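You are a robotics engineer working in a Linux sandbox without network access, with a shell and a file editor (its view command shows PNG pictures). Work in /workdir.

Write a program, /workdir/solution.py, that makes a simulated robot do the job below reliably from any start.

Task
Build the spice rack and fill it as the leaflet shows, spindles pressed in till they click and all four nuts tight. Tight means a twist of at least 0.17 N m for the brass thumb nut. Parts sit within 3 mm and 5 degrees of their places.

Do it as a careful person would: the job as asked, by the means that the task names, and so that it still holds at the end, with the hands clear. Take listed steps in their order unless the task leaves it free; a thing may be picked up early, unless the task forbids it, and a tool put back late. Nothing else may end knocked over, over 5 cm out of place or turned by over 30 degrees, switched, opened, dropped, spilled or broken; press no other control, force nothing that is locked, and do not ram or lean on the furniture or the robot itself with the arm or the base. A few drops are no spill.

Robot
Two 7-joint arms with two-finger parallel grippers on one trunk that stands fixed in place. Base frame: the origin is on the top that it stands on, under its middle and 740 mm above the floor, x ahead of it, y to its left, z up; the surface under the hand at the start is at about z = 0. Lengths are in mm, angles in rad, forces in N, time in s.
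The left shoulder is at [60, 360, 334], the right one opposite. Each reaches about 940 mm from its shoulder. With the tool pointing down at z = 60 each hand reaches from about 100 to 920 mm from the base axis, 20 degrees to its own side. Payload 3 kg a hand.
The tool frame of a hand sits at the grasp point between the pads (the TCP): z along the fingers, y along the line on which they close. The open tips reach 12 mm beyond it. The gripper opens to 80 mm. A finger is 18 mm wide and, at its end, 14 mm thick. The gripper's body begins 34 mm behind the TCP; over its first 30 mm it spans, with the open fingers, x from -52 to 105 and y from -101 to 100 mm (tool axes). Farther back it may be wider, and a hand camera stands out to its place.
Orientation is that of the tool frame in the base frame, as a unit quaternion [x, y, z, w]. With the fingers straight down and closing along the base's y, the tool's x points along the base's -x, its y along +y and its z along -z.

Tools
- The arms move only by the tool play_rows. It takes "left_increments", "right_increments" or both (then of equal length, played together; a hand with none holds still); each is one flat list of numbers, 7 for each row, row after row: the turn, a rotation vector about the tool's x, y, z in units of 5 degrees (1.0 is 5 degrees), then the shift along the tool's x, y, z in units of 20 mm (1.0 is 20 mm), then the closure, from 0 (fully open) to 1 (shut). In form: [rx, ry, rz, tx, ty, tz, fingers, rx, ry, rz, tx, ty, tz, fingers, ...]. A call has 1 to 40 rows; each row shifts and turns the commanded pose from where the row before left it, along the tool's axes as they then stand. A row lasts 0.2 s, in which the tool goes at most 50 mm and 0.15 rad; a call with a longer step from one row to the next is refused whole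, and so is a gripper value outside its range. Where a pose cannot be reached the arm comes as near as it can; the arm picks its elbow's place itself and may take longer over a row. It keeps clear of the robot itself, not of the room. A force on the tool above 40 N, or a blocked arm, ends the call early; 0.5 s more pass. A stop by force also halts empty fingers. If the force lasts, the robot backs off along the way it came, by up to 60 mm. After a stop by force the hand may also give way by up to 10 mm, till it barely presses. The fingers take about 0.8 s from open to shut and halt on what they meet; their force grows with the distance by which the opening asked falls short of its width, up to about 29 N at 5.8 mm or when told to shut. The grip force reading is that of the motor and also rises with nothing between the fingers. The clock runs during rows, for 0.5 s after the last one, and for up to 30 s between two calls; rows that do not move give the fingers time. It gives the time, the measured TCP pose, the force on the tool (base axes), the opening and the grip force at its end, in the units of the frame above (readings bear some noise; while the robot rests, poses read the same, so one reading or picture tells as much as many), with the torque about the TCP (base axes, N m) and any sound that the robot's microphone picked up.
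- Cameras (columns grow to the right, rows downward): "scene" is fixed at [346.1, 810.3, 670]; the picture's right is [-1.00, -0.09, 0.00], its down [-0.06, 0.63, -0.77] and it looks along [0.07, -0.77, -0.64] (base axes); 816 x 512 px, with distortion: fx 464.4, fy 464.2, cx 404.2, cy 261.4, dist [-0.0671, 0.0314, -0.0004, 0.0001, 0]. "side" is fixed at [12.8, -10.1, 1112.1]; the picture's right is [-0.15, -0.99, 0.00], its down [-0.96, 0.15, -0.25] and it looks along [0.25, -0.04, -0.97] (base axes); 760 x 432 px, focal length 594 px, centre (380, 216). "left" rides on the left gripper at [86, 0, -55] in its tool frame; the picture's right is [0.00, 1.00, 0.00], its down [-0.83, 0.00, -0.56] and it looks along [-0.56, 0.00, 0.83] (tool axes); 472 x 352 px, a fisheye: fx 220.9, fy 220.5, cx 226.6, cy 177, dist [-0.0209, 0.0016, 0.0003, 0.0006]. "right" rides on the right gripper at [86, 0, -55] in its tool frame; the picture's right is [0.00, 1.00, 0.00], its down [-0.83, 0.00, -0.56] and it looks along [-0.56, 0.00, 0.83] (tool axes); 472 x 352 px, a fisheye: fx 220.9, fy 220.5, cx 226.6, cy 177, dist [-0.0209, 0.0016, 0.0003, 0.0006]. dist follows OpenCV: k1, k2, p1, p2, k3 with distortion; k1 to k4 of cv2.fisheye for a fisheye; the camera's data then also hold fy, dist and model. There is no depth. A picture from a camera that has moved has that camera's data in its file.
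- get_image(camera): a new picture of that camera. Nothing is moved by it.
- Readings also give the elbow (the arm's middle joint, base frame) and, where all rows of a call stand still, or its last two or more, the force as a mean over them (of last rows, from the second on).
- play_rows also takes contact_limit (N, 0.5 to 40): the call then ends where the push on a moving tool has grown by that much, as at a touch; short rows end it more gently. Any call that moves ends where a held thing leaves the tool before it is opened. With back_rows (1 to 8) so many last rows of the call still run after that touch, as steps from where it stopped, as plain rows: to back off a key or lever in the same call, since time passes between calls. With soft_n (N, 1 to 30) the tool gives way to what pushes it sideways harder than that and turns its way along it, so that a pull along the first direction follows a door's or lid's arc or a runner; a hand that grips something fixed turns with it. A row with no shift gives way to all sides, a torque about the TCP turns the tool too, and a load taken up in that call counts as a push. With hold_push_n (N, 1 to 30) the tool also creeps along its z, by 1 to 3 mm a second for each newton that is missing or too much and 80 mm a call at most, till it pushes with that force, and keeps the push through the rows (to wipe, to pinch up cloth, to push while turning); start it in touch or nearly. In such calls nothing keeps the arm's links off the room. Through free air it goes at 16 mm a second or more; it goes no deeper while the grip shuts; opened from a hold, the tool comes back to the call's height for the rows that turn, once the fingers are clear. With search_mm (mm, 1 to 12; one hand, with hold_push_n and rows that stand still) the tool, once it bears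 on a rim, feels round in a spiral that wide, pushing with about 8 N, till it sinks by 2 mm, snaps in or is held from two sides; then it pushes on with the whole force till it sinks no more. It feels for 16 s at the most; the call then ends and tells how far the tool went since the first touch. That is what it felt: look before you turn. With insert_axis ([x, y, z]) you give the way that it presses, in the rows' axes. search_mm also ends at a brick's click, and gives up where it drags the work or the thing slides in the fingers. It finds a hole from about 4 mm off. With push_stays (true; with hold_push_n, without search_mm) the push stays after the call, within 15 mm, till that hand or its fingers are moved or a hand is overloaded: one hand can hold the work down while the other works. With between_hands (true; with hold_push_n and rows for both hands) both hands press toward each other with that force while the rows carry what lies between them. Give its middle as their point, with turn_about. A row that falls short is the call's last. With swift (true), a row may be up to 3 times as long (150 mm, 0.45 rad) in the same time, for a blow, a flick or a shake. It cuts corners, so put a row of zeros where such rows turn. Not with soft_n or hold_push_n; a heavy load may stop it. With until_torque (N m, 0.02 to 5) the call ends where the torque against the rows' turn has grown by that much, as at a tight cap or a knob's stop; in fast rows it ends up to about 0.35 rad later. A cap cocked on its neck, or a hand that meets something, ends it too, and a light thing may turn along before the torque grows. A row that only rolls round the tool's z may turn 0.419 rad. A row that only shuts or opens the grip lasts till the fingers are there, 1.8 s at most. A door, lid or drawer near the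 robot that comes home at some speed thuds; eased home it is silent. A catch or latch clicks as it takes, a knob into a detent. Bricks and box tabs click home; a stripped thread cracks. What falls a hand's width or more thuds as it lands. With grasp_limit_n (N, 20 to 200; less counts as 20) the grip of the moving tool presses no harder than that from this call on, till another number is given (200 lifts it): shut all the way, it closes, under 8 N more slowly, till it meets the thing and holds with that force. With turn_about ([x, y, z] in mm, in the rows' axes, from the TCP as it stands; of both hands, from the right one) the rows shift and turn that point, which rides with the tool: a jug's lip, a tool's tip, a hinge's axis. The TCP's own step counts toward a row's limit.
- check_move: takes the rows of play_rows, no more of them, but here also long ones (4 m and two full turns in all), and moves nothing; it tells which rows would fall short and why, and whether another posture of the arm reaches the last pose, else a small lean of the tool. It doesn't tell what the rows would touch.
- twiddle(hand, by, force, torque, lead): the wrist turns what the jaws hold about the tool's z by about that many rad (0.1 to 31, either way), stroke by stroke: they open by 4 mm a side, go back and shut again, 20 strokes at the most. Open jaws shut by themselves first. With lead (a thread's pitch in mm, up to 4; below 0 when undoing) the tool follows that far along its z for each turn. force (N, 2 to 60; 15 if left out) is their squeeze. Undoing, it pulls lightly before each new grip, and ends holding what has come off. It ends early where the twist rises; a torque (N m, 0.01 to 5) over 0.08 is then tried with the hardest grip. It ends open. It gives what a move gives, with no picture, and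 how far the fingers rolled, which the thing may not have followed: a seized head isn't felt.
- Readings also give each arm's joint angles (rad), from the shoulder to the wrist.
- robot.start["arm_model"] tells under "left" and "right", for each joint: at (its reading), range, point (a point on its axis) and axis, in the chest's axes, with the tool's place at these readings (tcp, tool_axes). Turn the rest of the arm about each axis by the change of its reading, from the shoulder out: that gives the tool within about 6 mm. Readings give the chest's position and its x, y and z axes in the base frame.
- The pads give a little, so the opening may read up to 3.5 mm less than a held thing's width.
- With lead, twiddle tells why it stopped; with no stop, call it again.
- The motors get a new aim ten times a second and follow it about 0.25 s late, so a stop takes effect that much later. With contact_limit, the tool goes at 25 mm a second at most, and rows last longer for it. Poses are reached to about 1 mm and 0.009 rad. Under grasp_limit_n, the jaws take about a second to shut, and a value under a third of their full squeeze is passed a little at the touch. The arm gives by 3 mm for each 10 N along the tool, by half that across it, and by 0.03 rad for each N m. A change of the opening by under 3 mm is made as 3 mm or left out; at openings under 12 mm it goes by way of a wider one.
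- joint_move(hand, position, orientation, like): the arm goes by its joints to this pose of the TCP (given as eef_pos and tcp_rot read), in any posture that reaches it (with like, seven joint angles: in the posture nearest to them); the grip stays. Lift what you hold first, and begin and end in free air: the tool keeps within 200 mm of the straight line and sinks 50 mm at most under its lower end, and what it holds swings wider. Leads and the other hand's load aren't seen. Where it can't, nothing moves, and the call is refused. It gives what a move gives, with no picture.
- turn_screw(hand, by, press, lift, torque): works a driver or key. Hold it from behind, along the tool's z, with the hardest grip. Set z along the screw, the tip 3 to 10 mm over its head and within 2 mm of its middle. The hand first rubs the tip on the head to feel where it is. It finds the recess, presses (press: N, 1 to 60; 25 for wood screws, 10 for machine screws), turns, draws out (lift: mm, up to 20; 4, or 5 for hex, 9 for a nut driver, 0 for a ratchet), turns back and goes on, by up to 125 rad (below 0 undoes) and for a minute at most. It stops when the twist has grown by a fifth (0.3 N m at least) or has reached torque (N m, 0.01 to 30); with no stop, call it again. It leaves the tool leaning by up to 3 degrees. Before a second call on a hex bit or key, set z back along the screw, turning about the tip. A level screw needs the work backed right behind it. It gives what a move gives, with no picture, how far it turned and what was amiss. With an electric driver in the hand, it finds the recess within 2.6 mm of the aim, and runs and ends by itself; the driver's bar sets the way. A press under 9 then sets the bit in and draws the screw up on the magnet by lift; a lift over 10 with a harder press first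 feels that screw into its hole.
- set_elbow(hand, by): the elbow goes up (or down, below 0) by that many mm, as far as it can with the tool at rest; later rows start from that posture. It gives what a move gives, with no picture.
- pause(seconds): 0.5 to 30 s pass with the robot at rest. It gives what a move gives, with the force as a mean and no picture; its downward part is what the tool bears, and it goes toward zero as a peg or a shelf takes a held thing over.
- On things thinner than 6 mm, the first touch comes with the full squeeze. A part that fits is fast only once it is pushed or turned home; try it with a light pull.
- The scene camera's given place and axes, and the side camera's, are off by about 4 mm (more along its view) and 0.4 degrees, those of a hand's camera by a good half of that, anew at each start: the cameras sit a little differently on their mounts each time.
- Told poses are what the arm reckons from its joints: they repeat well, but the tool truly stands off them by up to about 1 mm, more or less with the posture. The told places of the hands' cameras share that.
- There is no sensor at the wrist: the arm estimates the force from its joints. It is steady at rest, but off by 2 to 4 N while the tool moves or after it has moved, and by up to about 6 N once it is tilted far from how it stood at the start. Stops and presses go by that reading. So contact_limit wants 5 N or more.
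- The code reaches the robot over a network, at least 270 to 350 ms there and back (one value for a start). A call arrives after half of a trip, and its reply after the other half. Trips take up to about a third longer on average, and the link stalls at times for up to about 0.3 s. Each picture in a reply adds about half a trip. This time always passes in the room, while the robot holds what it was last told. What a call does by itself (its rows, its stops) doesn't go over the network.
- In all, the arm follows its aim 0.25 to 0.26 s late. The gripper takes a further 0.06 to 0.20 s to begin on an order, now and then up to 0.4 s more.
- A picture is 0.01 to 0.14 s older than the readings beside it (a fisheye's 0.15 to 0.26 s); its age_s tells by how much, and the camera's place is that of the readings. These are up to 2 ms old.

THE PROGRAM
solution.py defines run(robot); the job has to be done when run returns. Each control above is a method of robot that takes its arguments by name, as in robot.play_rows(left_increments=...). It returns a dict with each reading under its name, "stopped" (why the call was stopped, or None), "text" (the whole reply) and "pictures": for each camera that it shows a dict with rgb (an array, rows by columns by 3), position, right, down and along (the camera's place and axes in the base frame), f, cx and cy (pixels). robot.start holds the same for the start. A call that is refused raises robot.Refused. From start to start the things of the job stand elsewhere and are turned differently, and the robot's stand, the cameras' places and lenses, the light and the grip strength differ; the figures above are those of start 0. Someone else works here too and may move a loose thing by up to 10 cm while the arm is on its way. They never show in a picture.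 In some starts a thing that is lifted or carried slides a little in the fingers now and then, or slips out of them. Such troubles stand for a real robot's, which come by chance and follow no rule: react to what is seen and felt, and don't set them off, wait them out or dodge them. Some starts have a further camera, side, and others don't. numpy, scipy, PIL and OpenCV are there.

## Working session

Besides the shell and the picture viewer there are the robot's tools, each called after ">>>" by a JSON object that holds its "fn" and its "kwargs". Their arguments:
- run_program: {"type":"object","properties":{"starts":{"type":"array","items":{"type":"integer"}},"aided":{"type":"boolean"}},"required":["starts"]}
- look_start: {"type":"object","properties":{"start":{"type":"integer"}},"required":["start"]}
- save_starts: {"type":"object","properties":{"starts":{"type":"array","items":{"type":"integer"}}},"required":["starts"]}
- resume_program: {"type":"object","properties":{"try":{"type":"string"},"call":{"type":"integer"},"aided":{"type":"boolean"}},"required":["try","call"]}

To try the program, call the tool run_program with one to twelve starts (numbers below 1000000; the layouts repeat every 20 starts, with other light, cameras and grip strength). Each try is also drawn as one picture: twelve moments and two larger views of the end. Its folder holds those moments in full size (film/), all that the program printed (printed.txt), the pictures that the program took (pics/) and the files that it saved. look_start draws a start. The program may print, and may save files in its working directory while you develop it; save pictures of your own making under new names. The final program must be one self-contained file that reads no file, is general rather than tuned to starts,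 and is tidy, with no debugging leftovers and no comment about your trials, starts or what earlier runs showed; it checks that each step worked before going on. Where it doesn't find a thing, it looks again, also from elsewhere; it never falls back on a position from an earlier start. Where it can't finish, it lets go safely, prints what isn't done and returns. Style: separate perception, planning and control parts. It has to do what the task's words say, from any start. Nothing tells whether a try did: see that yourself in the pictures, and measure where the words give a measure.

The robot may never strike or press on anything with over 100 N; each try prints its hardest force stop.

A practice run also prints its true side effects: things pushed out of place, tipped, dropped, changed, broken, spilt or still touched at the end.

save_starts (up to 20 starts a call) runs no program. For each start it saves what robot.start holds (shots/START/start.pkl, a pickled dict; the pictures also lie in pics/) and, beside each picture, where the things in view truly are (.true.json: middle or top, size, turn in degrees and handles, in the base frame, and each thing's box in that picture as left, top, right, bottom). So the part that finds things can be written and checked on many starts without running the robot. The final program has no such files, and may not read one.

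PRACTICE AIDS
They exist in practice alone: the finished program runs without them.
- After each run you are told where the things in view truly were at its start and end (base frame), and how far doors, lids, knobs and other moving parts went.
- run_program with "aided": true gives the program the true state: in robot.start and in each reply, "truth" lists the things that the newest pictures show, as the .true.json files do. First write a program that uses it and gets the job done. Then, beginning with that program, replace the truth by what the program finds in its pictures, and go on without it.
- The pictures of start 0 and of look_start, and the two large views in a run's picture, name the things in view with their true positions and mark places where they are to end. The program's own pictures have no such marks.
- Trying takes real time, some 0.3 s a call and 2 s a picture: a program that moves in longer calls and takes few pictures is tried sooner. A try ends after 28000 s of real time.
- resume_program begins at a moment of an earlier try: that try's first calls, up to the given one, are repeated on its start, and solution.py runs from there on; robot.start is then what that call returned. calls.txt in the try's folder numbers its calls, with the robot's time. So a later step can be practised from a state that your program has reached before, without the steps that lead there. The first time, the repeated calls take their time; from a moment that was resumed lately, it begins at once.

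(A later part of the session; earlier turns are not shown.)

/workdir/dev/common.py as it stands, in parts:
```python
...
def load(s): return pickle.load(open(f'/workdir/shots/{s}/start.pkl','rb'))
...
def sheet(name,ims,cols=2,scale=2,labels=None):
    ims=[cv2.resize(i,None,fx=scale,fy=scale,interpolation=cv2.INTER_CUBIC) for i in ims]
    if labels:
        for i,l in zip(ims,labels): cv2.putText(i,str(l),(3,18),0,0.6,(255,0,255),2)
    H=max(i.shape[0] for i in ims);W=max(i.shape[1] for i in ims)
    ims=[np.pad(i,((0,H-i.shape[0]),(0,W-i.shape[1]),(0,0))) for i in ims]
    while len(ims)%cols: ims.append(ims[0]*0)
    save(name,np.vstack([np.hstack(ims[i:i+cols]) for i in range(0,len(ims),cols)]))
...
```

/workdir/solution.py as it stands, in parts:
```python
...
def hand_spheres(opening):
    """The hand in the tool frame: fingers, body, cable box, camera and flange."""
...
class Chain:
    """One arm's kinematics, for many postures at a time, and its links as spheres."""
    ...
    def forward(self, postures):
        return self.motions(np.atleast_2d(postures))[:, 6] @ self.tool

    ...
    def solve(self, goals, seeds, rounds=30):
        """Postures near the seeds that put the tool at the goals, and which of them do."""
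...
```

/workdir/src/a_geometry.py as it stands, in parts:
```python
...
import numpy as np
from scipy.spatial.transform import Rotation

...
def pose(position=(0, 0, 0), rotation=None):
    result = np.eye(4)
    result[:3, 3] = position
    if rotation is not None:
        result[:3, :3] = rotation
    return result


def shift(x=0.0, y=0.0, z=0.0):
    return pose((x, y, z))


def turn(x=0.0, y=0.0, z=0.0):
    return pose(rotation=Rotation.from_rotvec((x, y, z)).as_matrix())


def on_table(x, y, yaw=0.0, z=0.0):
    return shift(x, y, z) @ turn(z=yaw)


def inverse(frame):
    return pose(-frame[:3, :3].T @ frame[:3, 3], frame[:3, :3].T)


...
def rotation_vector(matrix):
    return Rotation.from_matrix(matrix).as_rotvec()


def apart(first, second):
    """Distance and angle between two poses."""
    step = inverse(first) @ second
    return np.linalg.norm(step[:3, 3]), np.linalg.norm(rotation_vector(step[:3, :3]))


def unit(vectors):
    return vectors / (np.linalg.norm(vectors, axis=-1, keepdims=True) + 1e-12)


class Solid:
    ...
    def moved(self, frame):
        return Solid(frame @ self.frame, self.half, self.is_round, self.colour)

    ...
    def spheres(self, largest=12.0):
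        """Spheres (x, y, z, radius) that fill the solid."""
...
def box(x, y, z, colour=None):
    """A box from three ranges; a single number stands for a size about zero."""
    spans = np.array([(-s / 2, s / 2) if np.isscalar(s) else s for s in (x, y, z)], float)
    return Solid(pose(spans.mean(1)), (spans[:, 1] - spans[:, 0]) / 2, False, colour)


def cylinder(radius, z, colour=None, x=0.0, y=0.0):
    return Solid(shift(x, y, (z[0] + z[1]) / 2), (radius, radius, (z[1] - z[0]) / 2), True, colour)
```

View /workdir/dev/a.png

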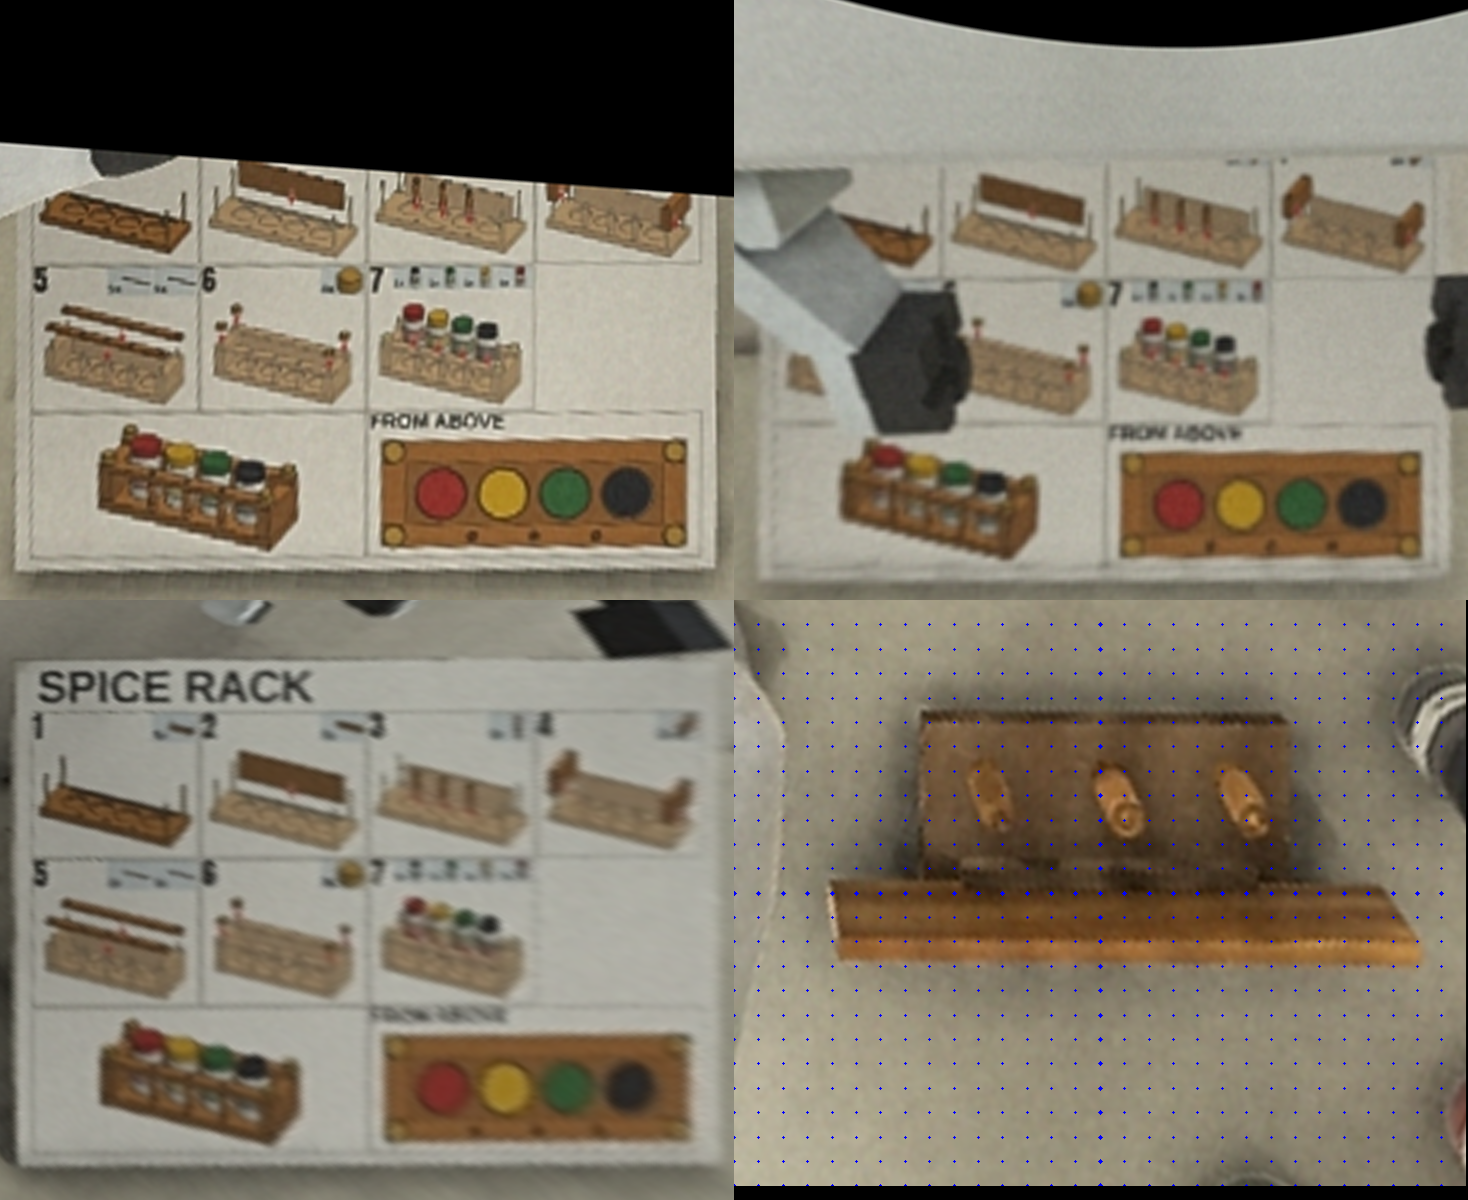

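```bash
cd /workdir; cat > src/e_planning.py <<'E'


# ======================================================================================================
# Planning: free space, postures and routes
# ======================================================================================================

POLE = [cylinder(52, (0, 70)), box((-130, 76), 60, (0, 140)),
        cylinder(26, (0, 1000)).moved(shift(z=120) @ turn(y=-0.23))]
WALL = box((790, 900), 4000, (-100, 2000))
SEEDS = [(0.0, 0.0), (0.7, 0.0), (-0.7, 0.0), (1.3, 1.2), (-1.3, -1.2), (0.7, -2.4), (-0.7, 2.4), (1.5, -1.5), (-1.5, 1.5)]


def gap_to_solids(centres, radii, solids):
    """The least gap between any solid and the spheres of each row."""
    gaps = np.full(len(centres), 200.0)
    low, high = centres.min((0, 1)), centres.max((0, 1))
    for solid in solids:
        middle = solid.frame[:3, 3]
        if np.linalg.norm(middle - np.clip(middle, low, high)) - np.linalg.norm(solid.half) < 120:
            gaps = np.minimum(gaps, (solid.distance(centres) - radii).min(1))
    return gaps


def gap_to_spheres(centres, radii, others, other_radii):
    squares = ((centres ** 2).sum(-1)[:, :, None] + (others ** 2).sum(-1)[:, None]
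               - 2 * centres @ others.transpose(0, 2, 1))
    return (np.sqrt(np.maximum(squares, 0)) - radii[:, None] - other_radii).min((1, 2))


def shortfall(value, least, ample):
    """Nothing for an ample value, rising to 1 at the least allowed, infinite below that."""
    return np.where(value < least, np.inf, np.clip((ample - value) / (ample - least), 0, 1) ** 2)


def posture_distance(first, second):
    return np.linalg.norm((first - second) * (1, 1, 0.8, 0.8, 0.5, 0.5, 0.2), axis=-1)


class Space:
    """What one arm has to keep clear of: things, the table, itself and the other arm."""

    def __init__(self, chain, other, things, other_posture=None):
        self.chain, self.things = chain, list(things)
        self.fixed = POLE + other.stand + [cylinder(60, (274, 400), x=other.shoulder[0], y=other.shoulder[1])]
        self.other = None
        if other_posture is not None:
            hand = hand_spheres(80)
            self.other = (np.concatenate(other.spheres(other_posture, hand), 1),
                          np.concatenate([other.body[:, 3], hand[:, 3]]))

    def hand_gaps(self, tools, hand):
        """Gap from the hand's body and fingers to the things, for tool poses alone."""
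        centres = hand[:, :3] @ tools[:, :3, :3].transpose(0, 2, 1) + tools[:, None, :3, 3]
        body = hand[:, 2] < -30
        above = (centres[:, body, 2] - hand[body, 3]).min(1)
        return np.minimum(gap_to_solids(centres, hand[:, 3], self.things), above)

    def gaps(self, postures, hand):
        """Gaps of the hand to the room, of the links to the room, and of all to the robot itself."""
        chain = self.chain
        links, tool = chain.spheres(postures, hand)
        radii, far = chain.body[:, 3], chain.links >= 2
        of_hand = np.minimum(gap_to_solids(tool, hand[:, 3], self.things + [WALL]), (tool[..., 2] - hand[:, 3]).min(1))
        of_links = np.minimum(gap_to_solids(links[:, far], radii[far], self.things + [WALL]),
                              (links[..., 2] - radii).min(1))
        outer = np.concatenate([links[:, chain.links >= 4], tool], 1)
        outer_radii = np.concatenate([radii[chain.links >= 4], hand[:, 3]])
        inner = chain.links <= 1
        own = np.minimum.reduce([gap_to_solids(outer, outer_radii, chain.stand + self.fixed),
                                 gap_to_solids(links[:, far], radii[far], chain.stand + self.fixed),
                                 gap_to_spheres(outer, outer_radii, links[:, inner], radii[inner])])
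        if self.other is not None:
            every = np.concatenate([links, tool], 1)
            own = np.minimum(own, gap_to_spheres(every, np.concatenate([radii, hand[:, 3]]), *self.other))
        return of_hand, of_links, own

    def strain(self, postures, hand):
        """How awkward each posture is; infinite where it cannot be used."""
        _, of_links, own = self.gaps(postures, hand)
        slack = self.chain.slack(postures)
        return (shortfall(of_links, 10, 40) + 2 * shortfall(own, 12, 55) + shortfall(slack.min(1), 0.06, 0.3)
                + shortfall(postures[:, 3], 0.62, 1.0) + 0.3 * np.abs(postures[:, [2, 4]]).sum(1))

    def reach(self, strokes, hand):
        """For each stroke (tool poses that follow each other), the easiest postures and their strain."""
        strokes = np.asarray(strokes)
        best = np.zeros(strokes.shape[:2] + (7,))
        strains = np.full(len(strokes), np.inf)
        for seeds in (SEEDS[:1], SEEDS[1:]):
            hard = np.flatnonzero(strains > 0.6)
            if not len(hard):
                break
            which = np.tile(hard, len(seeds))
            postures = np.concatenate([self.chain.seeds(strokes[hard, 0], *seed) for seed in seeds])[:, None]
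            strain = np.zeros(len(which))
            for index in range(strokes.shape[1]):
                solved, good = self.chain.solve(strokes[which, index], postures[:, -1], 10 if index else 24)
                if index:
                    good &= np.abs(solved - postures[:, -1]).max(1) < 1.7
                if good.any():
                    strain[good] = np.maximum(strain[good], self.strain(solved[good], hand))
                good &= np.isfinite(strain)
                postures = np.concatenate([postures, solved[:, None]], 1)[good]
                which, strain = which[good], strain[good]
                if not len(which):
                    break
            for row, found, value in zip(which, postures, strain):
                if value < strains[row]:
                    best[row], strains[row] = found[1:], value
        return best, strains

    def route(self, start, goal, hand, seed=0):
        """Postures that lead from the start to the goal by straight joint moves, or None."""
        ends = np.array([start, goal])
        at_ends = np.array(self.gaps(ends, hand)).T
        lean = max(np.arccos(-self.chain.forward(ends)[:, 2, 2].clip(-1, 1)).max() + 0.25, 0.9)

        def clear(postures):
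            away = np.abs(postures[:, None] - ends).max(2)[:, :, None]
            needed = np.minimum((at_ends - 3 + 50 * away).min(1), (25, 30, 25))
            upright = self.chain.forward(postures)[:, 2, 2] < -np.cos(lean)
            return (np.array(self.gaps(postures, hand)).T >= needed).all(1) & upright

        def free(first, second):
            return clear(np.linspace(first, second, int(np.abs(second - first).max() / 0.04) + 2)).all()

        if free(start, goal):
            return [goal]
        stops = self._stops(ends, np.random.default_rng(seed))
        nodes = np.concatenate([ends, stops[clear(stops)]])
        lengths = posture_distance(nodes[:, None], nodes) + 0.3
        known = set()
        for _ in range(250):
            before = dijkstra(np.where(np.isfinite(lengths), lengths, 0), indices=1, return_predecessors=True)[1]
            path = [0]
            while path[-1] > 1 or len(path) == 1:
                path.append(before[path[-1]])
            if path[-1] < 0:
                return None
            for edge in zip(path, path[1:]):
                if edge not in known and not free(nodes[edge[0]], nodes[edge[1]]):
                    lengths[edge] = lengths[edge[::-1]] = np.inf
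                    break
                known.add(edge)
            else:
                return list(nodes[path[1:]])
        return None

    def _stops(self, ends, random):
        """Postures to pass through: above both ends, above the way between them, and round about."""
        chain = self.chain
        shares = np.concatenate([np.repeat([0, 1], 14), random.uniform(0, 1, 24)])[:, None]
        postures = ends[0] + shares * (ends[1] - ends[0])
        goals = chain.forward(postures)
        goals[:, 2, 3] += np.resize([40, 80, 130, 200, 260], len(goals))
        loose = np.arange(len(goals)) % 14 >= 4
        goals[loose, :2, 3] += random.normal(0, 80, (loose.sum(), 2))
        raised = chain.solve(goals, postures)[0]
        easy = chain.solve(goals, chain.seeds(goals))[0]
        scattered = raised + random.normal(0, 0.25, raised.shape)
        return np.clip(np.concatenate([raised, easy[::2], scattered[::2]]), chain.low + 0.1, chain.high - 0.1)


def resting_postures(chain):
    """High, folded postures in which an arm is out of the other's way."""
    outward = np.sign(chain.shoulder[1]) * chain.sense
    return np.array([[outward * bearing, -0.45, 0, 1.75, 0, 1.6, -0.8] for bearing in (0.6, 0.0, 1.1, 1.6, 2.2, -0.5)])
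E
sed -i 's/^from scipy.spatial.transform import Rotation/from scipy.sparse.csgraph import dijkstra\nfrom scipy.spatial.transform import Rotation/' src/a_geometry.py
cat > src/g_control.py <<'E'


# ======================================================================================================
# Control
# ======================================================================================================

class Setback(Exception):
    """A step did not work; it may be tried again after a new look."""


class Arm:
    """One arm: its readings, its moves and its camera."""

    def __init__(self, robot, name, readings):
        self.robot, self.name, self.readings = robot, name, readings
        model = robot.start['arm_model'][name]
        self.chain = Chain(model, np.array(robot.start['chest position'], float))
        self.lens = Lens(robot.start['pictures'][name], self.tool)
        self.aim = self.tool
        self.closure = 1 - self.opening / 80

    def reading(self, name):
        return np.array(self.readings[f'{self.name}_{name}'], float)

    @property
    def tool(self):
        return pose(self.reading('eef_pos'), Rotation.from_quat(self.reading('tcp_rot')).as_matrix())

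    @property
    def posture(self):
        return self.reading('joint angles')

    @property
    def opening(self):
        return float(self.reading('opening'))

    def call(self, control, **arguments):
        try:
            reply = getattr(self.robot, control)(**arguments)
        except self.robot.Refused as refusal:
            raise Setback(f'{control} was refused: {refusal}')
        self.readings.update(reply)
        return reply

    def play(self, poses, **options):
        """Leads the tool through the poses, one row each."""
        poses = list(poses)
        while True:
            rows = []
            for goal in poses[:40]:
                step = inverse(self.aim) @ goal
                rows += [*rotation_vector(step[:3, :3]) / np.radians(5), *step[:3, 3] / 20, self.closure]
                self.aim = goal
            reply = self.call('play_rows', **{f'{self.name}_increments': [float(v) for v in rows]}, **options)
            distance, angle = apart(self.aim, self.tool)
            if reply['stopped'] or distance > 12 or angle > 0.1:
                self.aim = self.tool
                return reply
            poses = poses[40:]
            if not poses:
                return reply

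    def line(self, goal, step=30.0, **options):
        """Moves the tool straight to a pose, by at most `step` in each row."""
        start = self.aim
        spin = rotation_vector(start[:3, :3].T @ goal[:3, :3])
        count = int(max(apart(start, goal)[0] / step, np.linalg.norm(spin) / 0.12)) + 1
        shares = np.arange(1, count + 1) / count
        return self.play([pose(start[:3, 3] + s * (goal[:3, 3] - start[:3, 3]), (start @ turn(*s * spin))[:3, :3])
                          for s in shares], **options)

    def follow(self, postures):
        """Goes by the joints through the postures, in legs that keep the tool near their chords."""
        for goal in postures:
            start = self.posture
            path = self.chain.forward(np.linspace(start, goal, 9))[:, :3, 3]
            bow = np.linalg.norm(path - np.linspace(path[0], path[-1], 9), axis=1).max()
            legs = int(max(np.sqrt(bow / 45), np.abs(goal - start)[:6].max() / 1.6)) + 1
            for posture in np.linspace(start, goal, legs + 1)[1:]:
                self.aim = self.chain.forward(posture)[0]
                try:
                    reply = self.call('joint_move', hand=self.name, position=self.aim[:3, 3].tolist(),
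                                      orientation=Rotation.from_matrix(self.aim[:3, :3]).as_quat().tolist(),
                                      like=posture.tolist())
                    if reply['stopped'] or apart(self.aim, self.tool)[0] > 8:
                        raise Setback(f'the {self.name} arm was stopped on its way: {reply["stopped"]}')
                except Setback:
                    self.aim = self.tool
                    raise

    def open_to(self, width):
        self.closure = float(np.clip(1 - width / 80, 0, 1))
        return self.play([self.aim])

    def look(self):
        picture = self.call('get_image', camera=self.name)['pictures'][self.name]
        return View(picture, self.lens, self.tool, self.opening)
E
cat > src/c0_cameras.py <<'E'


# ======================================================================================================
# Perception: cameras
# ======================================================================================================

def camera_pose(picture):
    axes = np.column_stack([picture['right'], picture['down'], picture['along']])
    return pose(picture['position'], Rotation.from_matrix(axes).as_matrix())


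class Lens:
    """A hand camera: its optics, its told seat on the tool, and the error found in that seat."""

    def __init__(self, picture, tool):
        self.focal = np.array([picture['f'], picture.get('fy', picture['f'])], float)
        self.centre = np.array([picture['cx'], picture['cy']], float)
        self.bend = np.array(picture.get('dist', np.zeros(4)), float)[:4]
        self.seats = [inverse(tool) @ camera_pose(picture)]
        self.error = np.eye(4)
        height, width = picture['rgb'].shape[:2]
        self.pixel_rays = self.rays(np.stack(np.meshgrid(np.arange(width), np.arange(height)), -1))

    @property
    def seat(self):
        mean = np.mean(self.seats, 0)
        return pose(mean[:3, 3], Rotation.from_matrix(mean[:3, :3]).as_matrix())

    def spread(self, angle):
        square = angle * angle
        k = self.bend
        return 1 + square * (k[0] + square * (k[1] + square * (k[2] + square * k[3])))

    def pixels(self, points):
        radius = np.hypot(points[..., 0], points[..., 1]) + 1e-9
        angle = np.minimum(np.arctan2(radius, points[..., 2]), 1.6)
        return self.centre + self.focal * points[..., :2] * (angle * self.spread(angle) / radius)[..., None]

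    def rays(self, pixels):
        flat = (pixels - self.centre) / self.focal
        angle = radius = np.linalg.norm(flat, axis=-1, keepdims=True)
        for _ in range(4):
            angle = radius / self.spread(angle)
        return np.concatenate([unit(flat) * np.sin(angle), np.cos(angle)], -1)


class View:
    def __init__(self, picture, lens, tool, opening):
        pass
E
cat > dev/devlog.py <<'E'


class _Log:
    def __init__(s, robot):
        import time
        s._r = robot; s.start = robot.start; s.Refused = robot.Refused; s.items = []; s.t0 = time.time(); s.n = 0
    def __getattr__(s, name):
        def f(**k):
            s.n += 1
            try: r = getattr(s._r, name)(**k)
            except s._r.Refused as e:
                s.items.append((name, k, str(e))); print(f'  [{s.n}] REFUSED', name, e); raise
            s.items.append((name, k, r))
            if r.get('stopped'): print(f'  [{s.n}] stopped', name, r['stopped'])
            extra = [l for l in r['text'].split('\n') if not l.startswith(('time', 'left_', 'right_', 'chest', 'left joints', 'right joints', 'taken'))]
            if extra: print(f'  [{s.n}] {name}:', ' | '.join(extra))
            return r
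        return f
    def dump(s):
        import pickle, time
        items = [(n, k, r if isinstance(r, str) or n == 'get_image' else {a: b for a, b in r.items() if a != 'pictures'}) for n, k, r in s.items]
        pickle.dump((s.start, items), open('log.pkl', 'wb')); print('real time %.0f, cpu %.0f' % (time.time() - s.t0, time.process_time()))


_run = run
def run(robot):
    log = _Log(robot)
    try: _run(log)
    finally: log.dump()
E
cat > dev/t_survey.py <<'E'
def eye_pose(arm,eye,heading,lean=0.0):
    cam=on_table(*eye[:2],heading+np.pi/2,eye[2])@turn(x=np.pi)@turn(x=-lean)
    return cam@inverse(arm.lens.seat)
def run(robot):
    rd=dict(robot.start); A={h:Arm(robot,h,rd) for h in('left','right')}
    keep=[box((-100,800),2000,(0,130)),box((540,800),2000,(0,280))]
    H=hand_spheres(80)
    oth=lambda a:A['left' if a.name=='right' else 'right']
    def go(a,q):
        r=Space(a.chain,oth(a).chain,keep,oth(a).posture).route(a.posture,q,H); print('route',len(r)); a.follow(r)
    for a in A.values():
        a.line(shift(z=420-a.tool[2,3])@a.tool,45)
    go(A['right'],resting_postures(A['right'].chain)[0])
    sh=[t for t in robot.start['truth'] if 'shelf' in t['name']]
    for a in A.values():
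        s=1 if a.name=='left' else -1
        sp=Space(a.chain,oth(a).chain,keep,oth(a).posture)
        for x,y in ((170,50),(400,90),(400,330),(350,560),(130,650)):
            hd=np.arctan2(s*y-a.chain.shoulder[1],x-60)
            Q,c=sp.reach([[eye_pose(a,(x,s*y,420),hd)]],H); print(np.round(Q[0,0],2),c)
            go(a,Q[0,0]); a.look()
        if sh:
            x,y=sh[0]['centre'][:2]; hd=np.arctan2(y-a.chain.shoulder[1],x-60)
            keep[0]=box((-100,800),2000,(0,100))
            for d in (-2.2,-0.75,0.75,2.2):
                T=on_table(x,y,hd+d,150)@turn(y=np.pi)@shift(x=-20)
                Q,c=sp.reach([[T]],H); print(np.round(Q[0,0],2),c)
                if np.isfinite(c[0]): go(a,Q[0,0]); a.look()
        go(a,resting_postures(a.chain)[0])
E
cat > dev/build.sh <<'E'
#!/bin/bash
# usage: build.sh [tail files in dev/...]   (no args = final file)
cd /workdir; cat src/*.py > dev/sol.py; cp dev/sol.py solution.py
for f in "$@"; do cat dev/$f.py >> solution.py; done
python3 -m py_compile solution.py
E
chmod +x dev/build.sh; dev/build.sh t_survey devlog
```

```text
(no output)
```

>>> {"fn": "run_program", "kwargs": {"starts": [0], "aided": true}}

```text
start 0: the program ran to its end; ended at 96 s after 54 calls; force stops 0; side effects: none; picture: runs/005_start0/film.png
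truly, at the start (base frame, mm): rack shelf board middle [252.0, -32.0, 45.0], turned -9.0 degrees; end board middle [244.0, 220.0, 25.0], turned 98.0 degrees; end board middle [356.0, -181.0, 25.0], turned -16.0 degrees; bored rail middle [462.0, 412.0, 5.0], turned -168.0 degrees; grooved rail middle [365.0, 300.0, 5.0], turned 14.0 degrees; back board middle [288.0, -383.0, 46.0], turned 14.0 degrees; paprika jar middle [472.0, -438.0, 46.0], turned -28.0 degrees; turmeric jar middle [189.0, 154.0, 46.0], turned 121.0 degrees; oregano jar middle [385.0, -507.0, 46.0], turned 46.0 degrees; pepper jar middle [412.0, -283.0, 46.0], turned -167.0 degrees; gallery spindle middle [228.0, -348.0, 40.0], turned -76.0 degrees; gallery spindle middle [277.0, -336.0, 40.0], turned -76.0 degrees; gallery spindle middle [326.0, -325.0, 40.0], turned -76.0 degrees; brass thumb nut middle [365.0, 78.0, 9.0], turned 70.0 degrees; brass thumb nut middle [433.0, 57.0, 9.0], turned -80.0 degrees; brass thumb nut middle [195.0, 93.0, 9.0], turned 92.0 degrees
truly, at the end (base frame, mm): rack shelf board middle [252.0, -32.0, 45.0], turned -9.0 degrees; end board middle [244.0, 220.0, 25.0], turned 98.0 degrees; end board middle [356.0, -181.0, 25.0], turned -16.0 degrees; bored rail middle [462.0, 412.0, 5.0], turned -168.0 degrees; grooved rail middle [365.0, 300.0, 5.0], turned 14.0 degrees; back board middle [288.0, -383.0, 46.0], turned 14.0 degrees; paprika jar middle [472.0, -438.0, 46.0], turned -28.0 degrees; turmeric jar middle [189.0, 154.0, 46.0], turned 121.0 degrees; oregano jar middle [385.0, -507.0, 46.0], turned 46.0 degrees; pepper jar middle [412.0, -283.0, 46.0], turned -167.0 degrees; gallery spindle middle [228.0, -348.0, 40.0], turned -76.0 degrees; gallery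 spindle middle [277.0, -336.0, 40.0], turned -76.0 degrees; gallery spindle middle [326.0, -325.0, 40.0], turned -76.0 degrees; brass thumb nut middle [365.0, 78.0, 9.0], turned 70.0 degrees; brass thumb nut middle [433.0, 57.0, 9.0], turned -80.0 degrees; brass thumb nut middle [195.0, 93.0, 9.0], turned 92.0 degrees
route 1
[ 1.23 -0.14  0.    2.21  0.    1.67  0.  ] [0.00017697]
route 1
[0.67 0.17 0.   1.83 0.   1.74 0.  ] [0.00018111]
route 1
[ 0.09 -0.11  0.    2.17  0.    1.67  0.  ] [0.00017883]
route 1
[-0.6  -0.08  0.    2.14  0.    1.68  0.  ] [0.00018014]
route 1
[-1.33 -0.24  0.    2.31  0.    1.66  0.  ] [0.00017044]
route 1
[ 1.15 -0.02  0.    2.65 -0.    0.51 -2.16] [6.36279789e-05]
route 2
[ 1.15  0.05 -0.    2.56 -0.    0.53 -0.72] [0.00011064]
route 1
[ 1.09  0.05  0.    2.56 -0.    0.53  0.72] [0.00012674]
route 1
[-0.42 -0.29  1.57  2.62  0.54  0.59  1.78] [0.63375452]
route 1
route 1
[ 1.23 -0.15  0.    2.22  0.    1.67 -0.  ] [0.00014624]
route 1
[ 0.67  0.17  0.    1.83  0.    1.74 -0.  ] [0.00013817]
route 1
[ 0.09 -0.11  0.    2.18  0.    1.67 -0.  ] [0.000146]
route 1
[-0.6  -0.08  0.    2.14  0.    1.68 -0.  ] [0.00014558]
route 1
[-1.33 -0.24  0.    2.31  0.    1.66 -0.  ] [0.00014568]
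route 1
[-0.2  -0.52  1.36  2.76  0.86  0.7   1.55] [0.67684472]
route 2
[ 1.01 -0.09  0.    2.74  0.    0.49  0.72] [0.00069757]
route 1
[ 1.08 -0.09 -0.    2.74  0.    0.49 -0.72] [0.00072253]
route 1
[ 1.08 -0.16 -0.    2.83  0.    0.48 -2.16] [0.13548394]
route 1
route 1
real time 38, cpu 2
```

```bash
cd /workdir/dev; cat >> common.py <<'E'
def log(run):
    return pickle.load(open(glob.glob(f'/workdir/runs/{run}*/log.pkl')[0],'rb'))
def pics(run):
    return [list(r['pictures'].values())[0] for n,k,r in log(run)[1] if n=='get_image']
E
python3 -c "
from common import *
P=pics('005')
sheet('a.png',[P[i]['rgb'] for i in (0,1,2,3,4,9,10,11,12,13,14,15)],4,1)
"
```

```text
(no output)
```

View /workdir/dev/a.png

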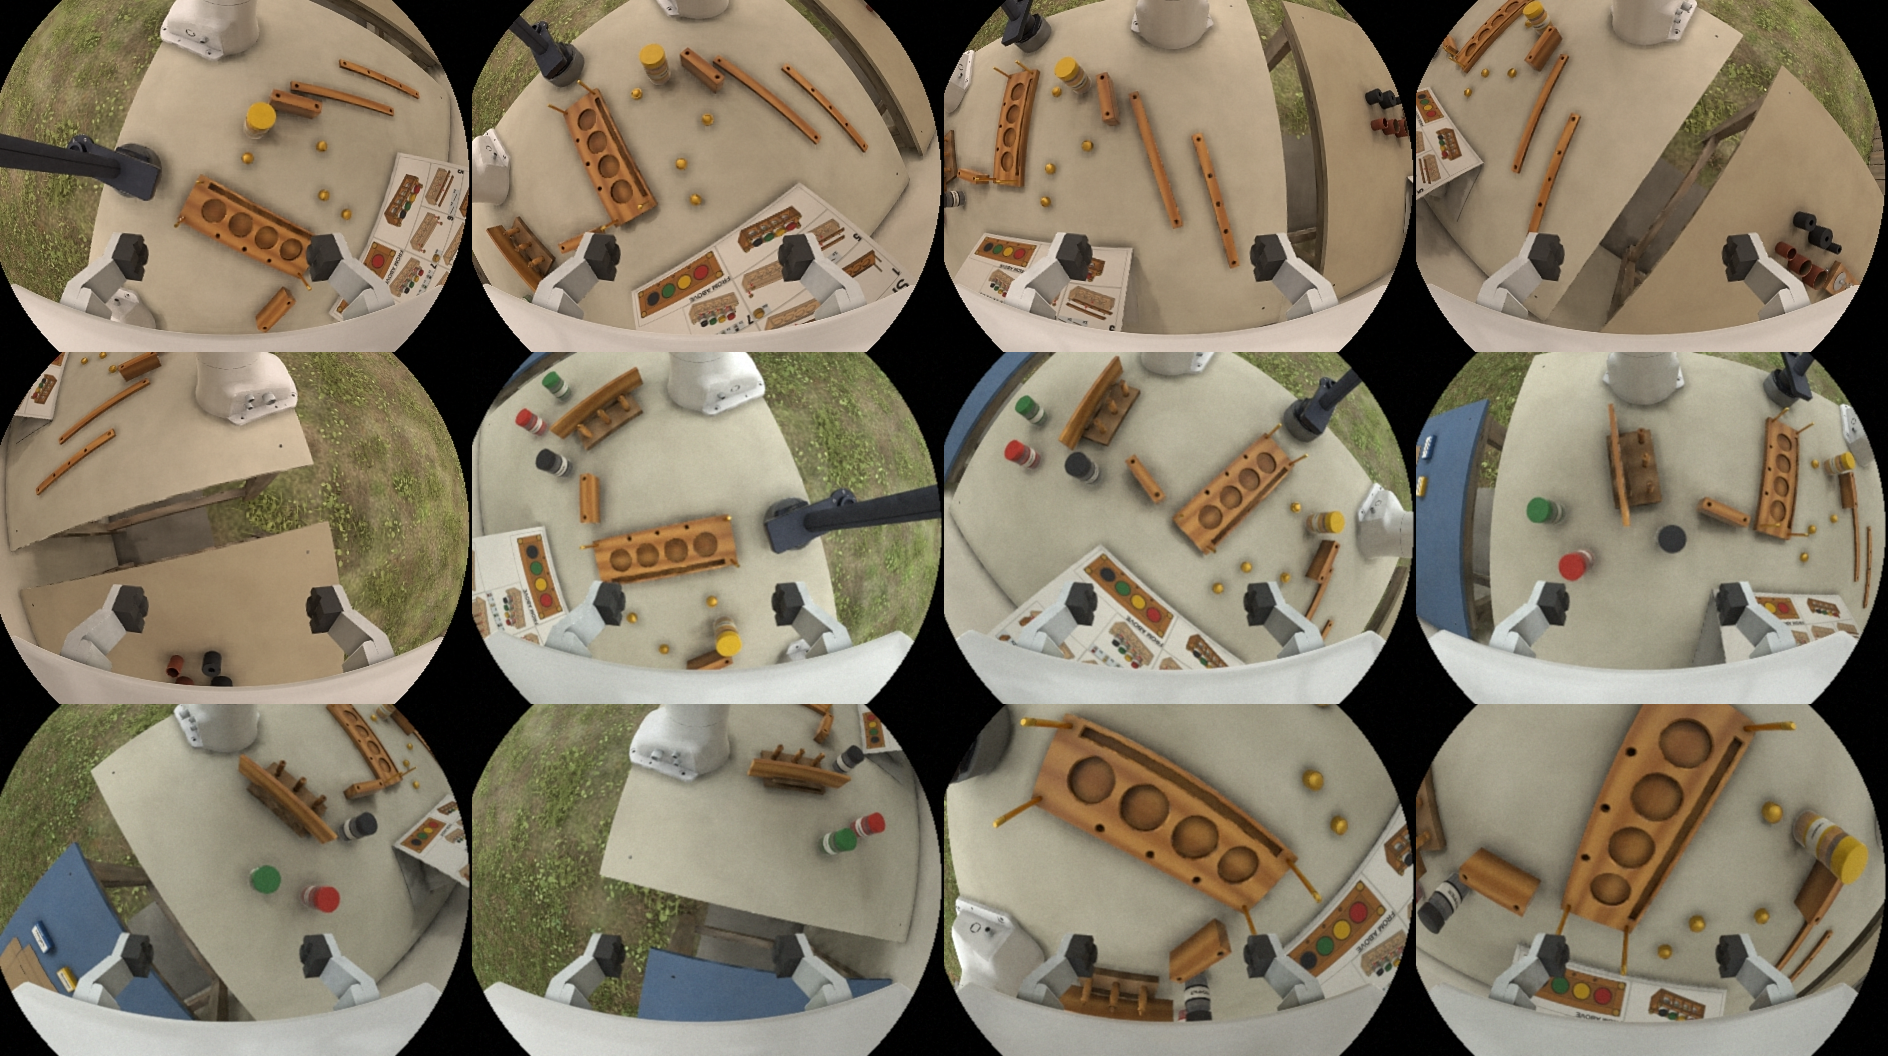

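```bash
cd /workdir; sed -i -e "s/; print('route',len(r))//" -e "s/; print(np.round(Q\[0,0\],2),c)//" dev/t_survey.py; dev/build.sh t_survey devlog
```

```text
(no output)
```

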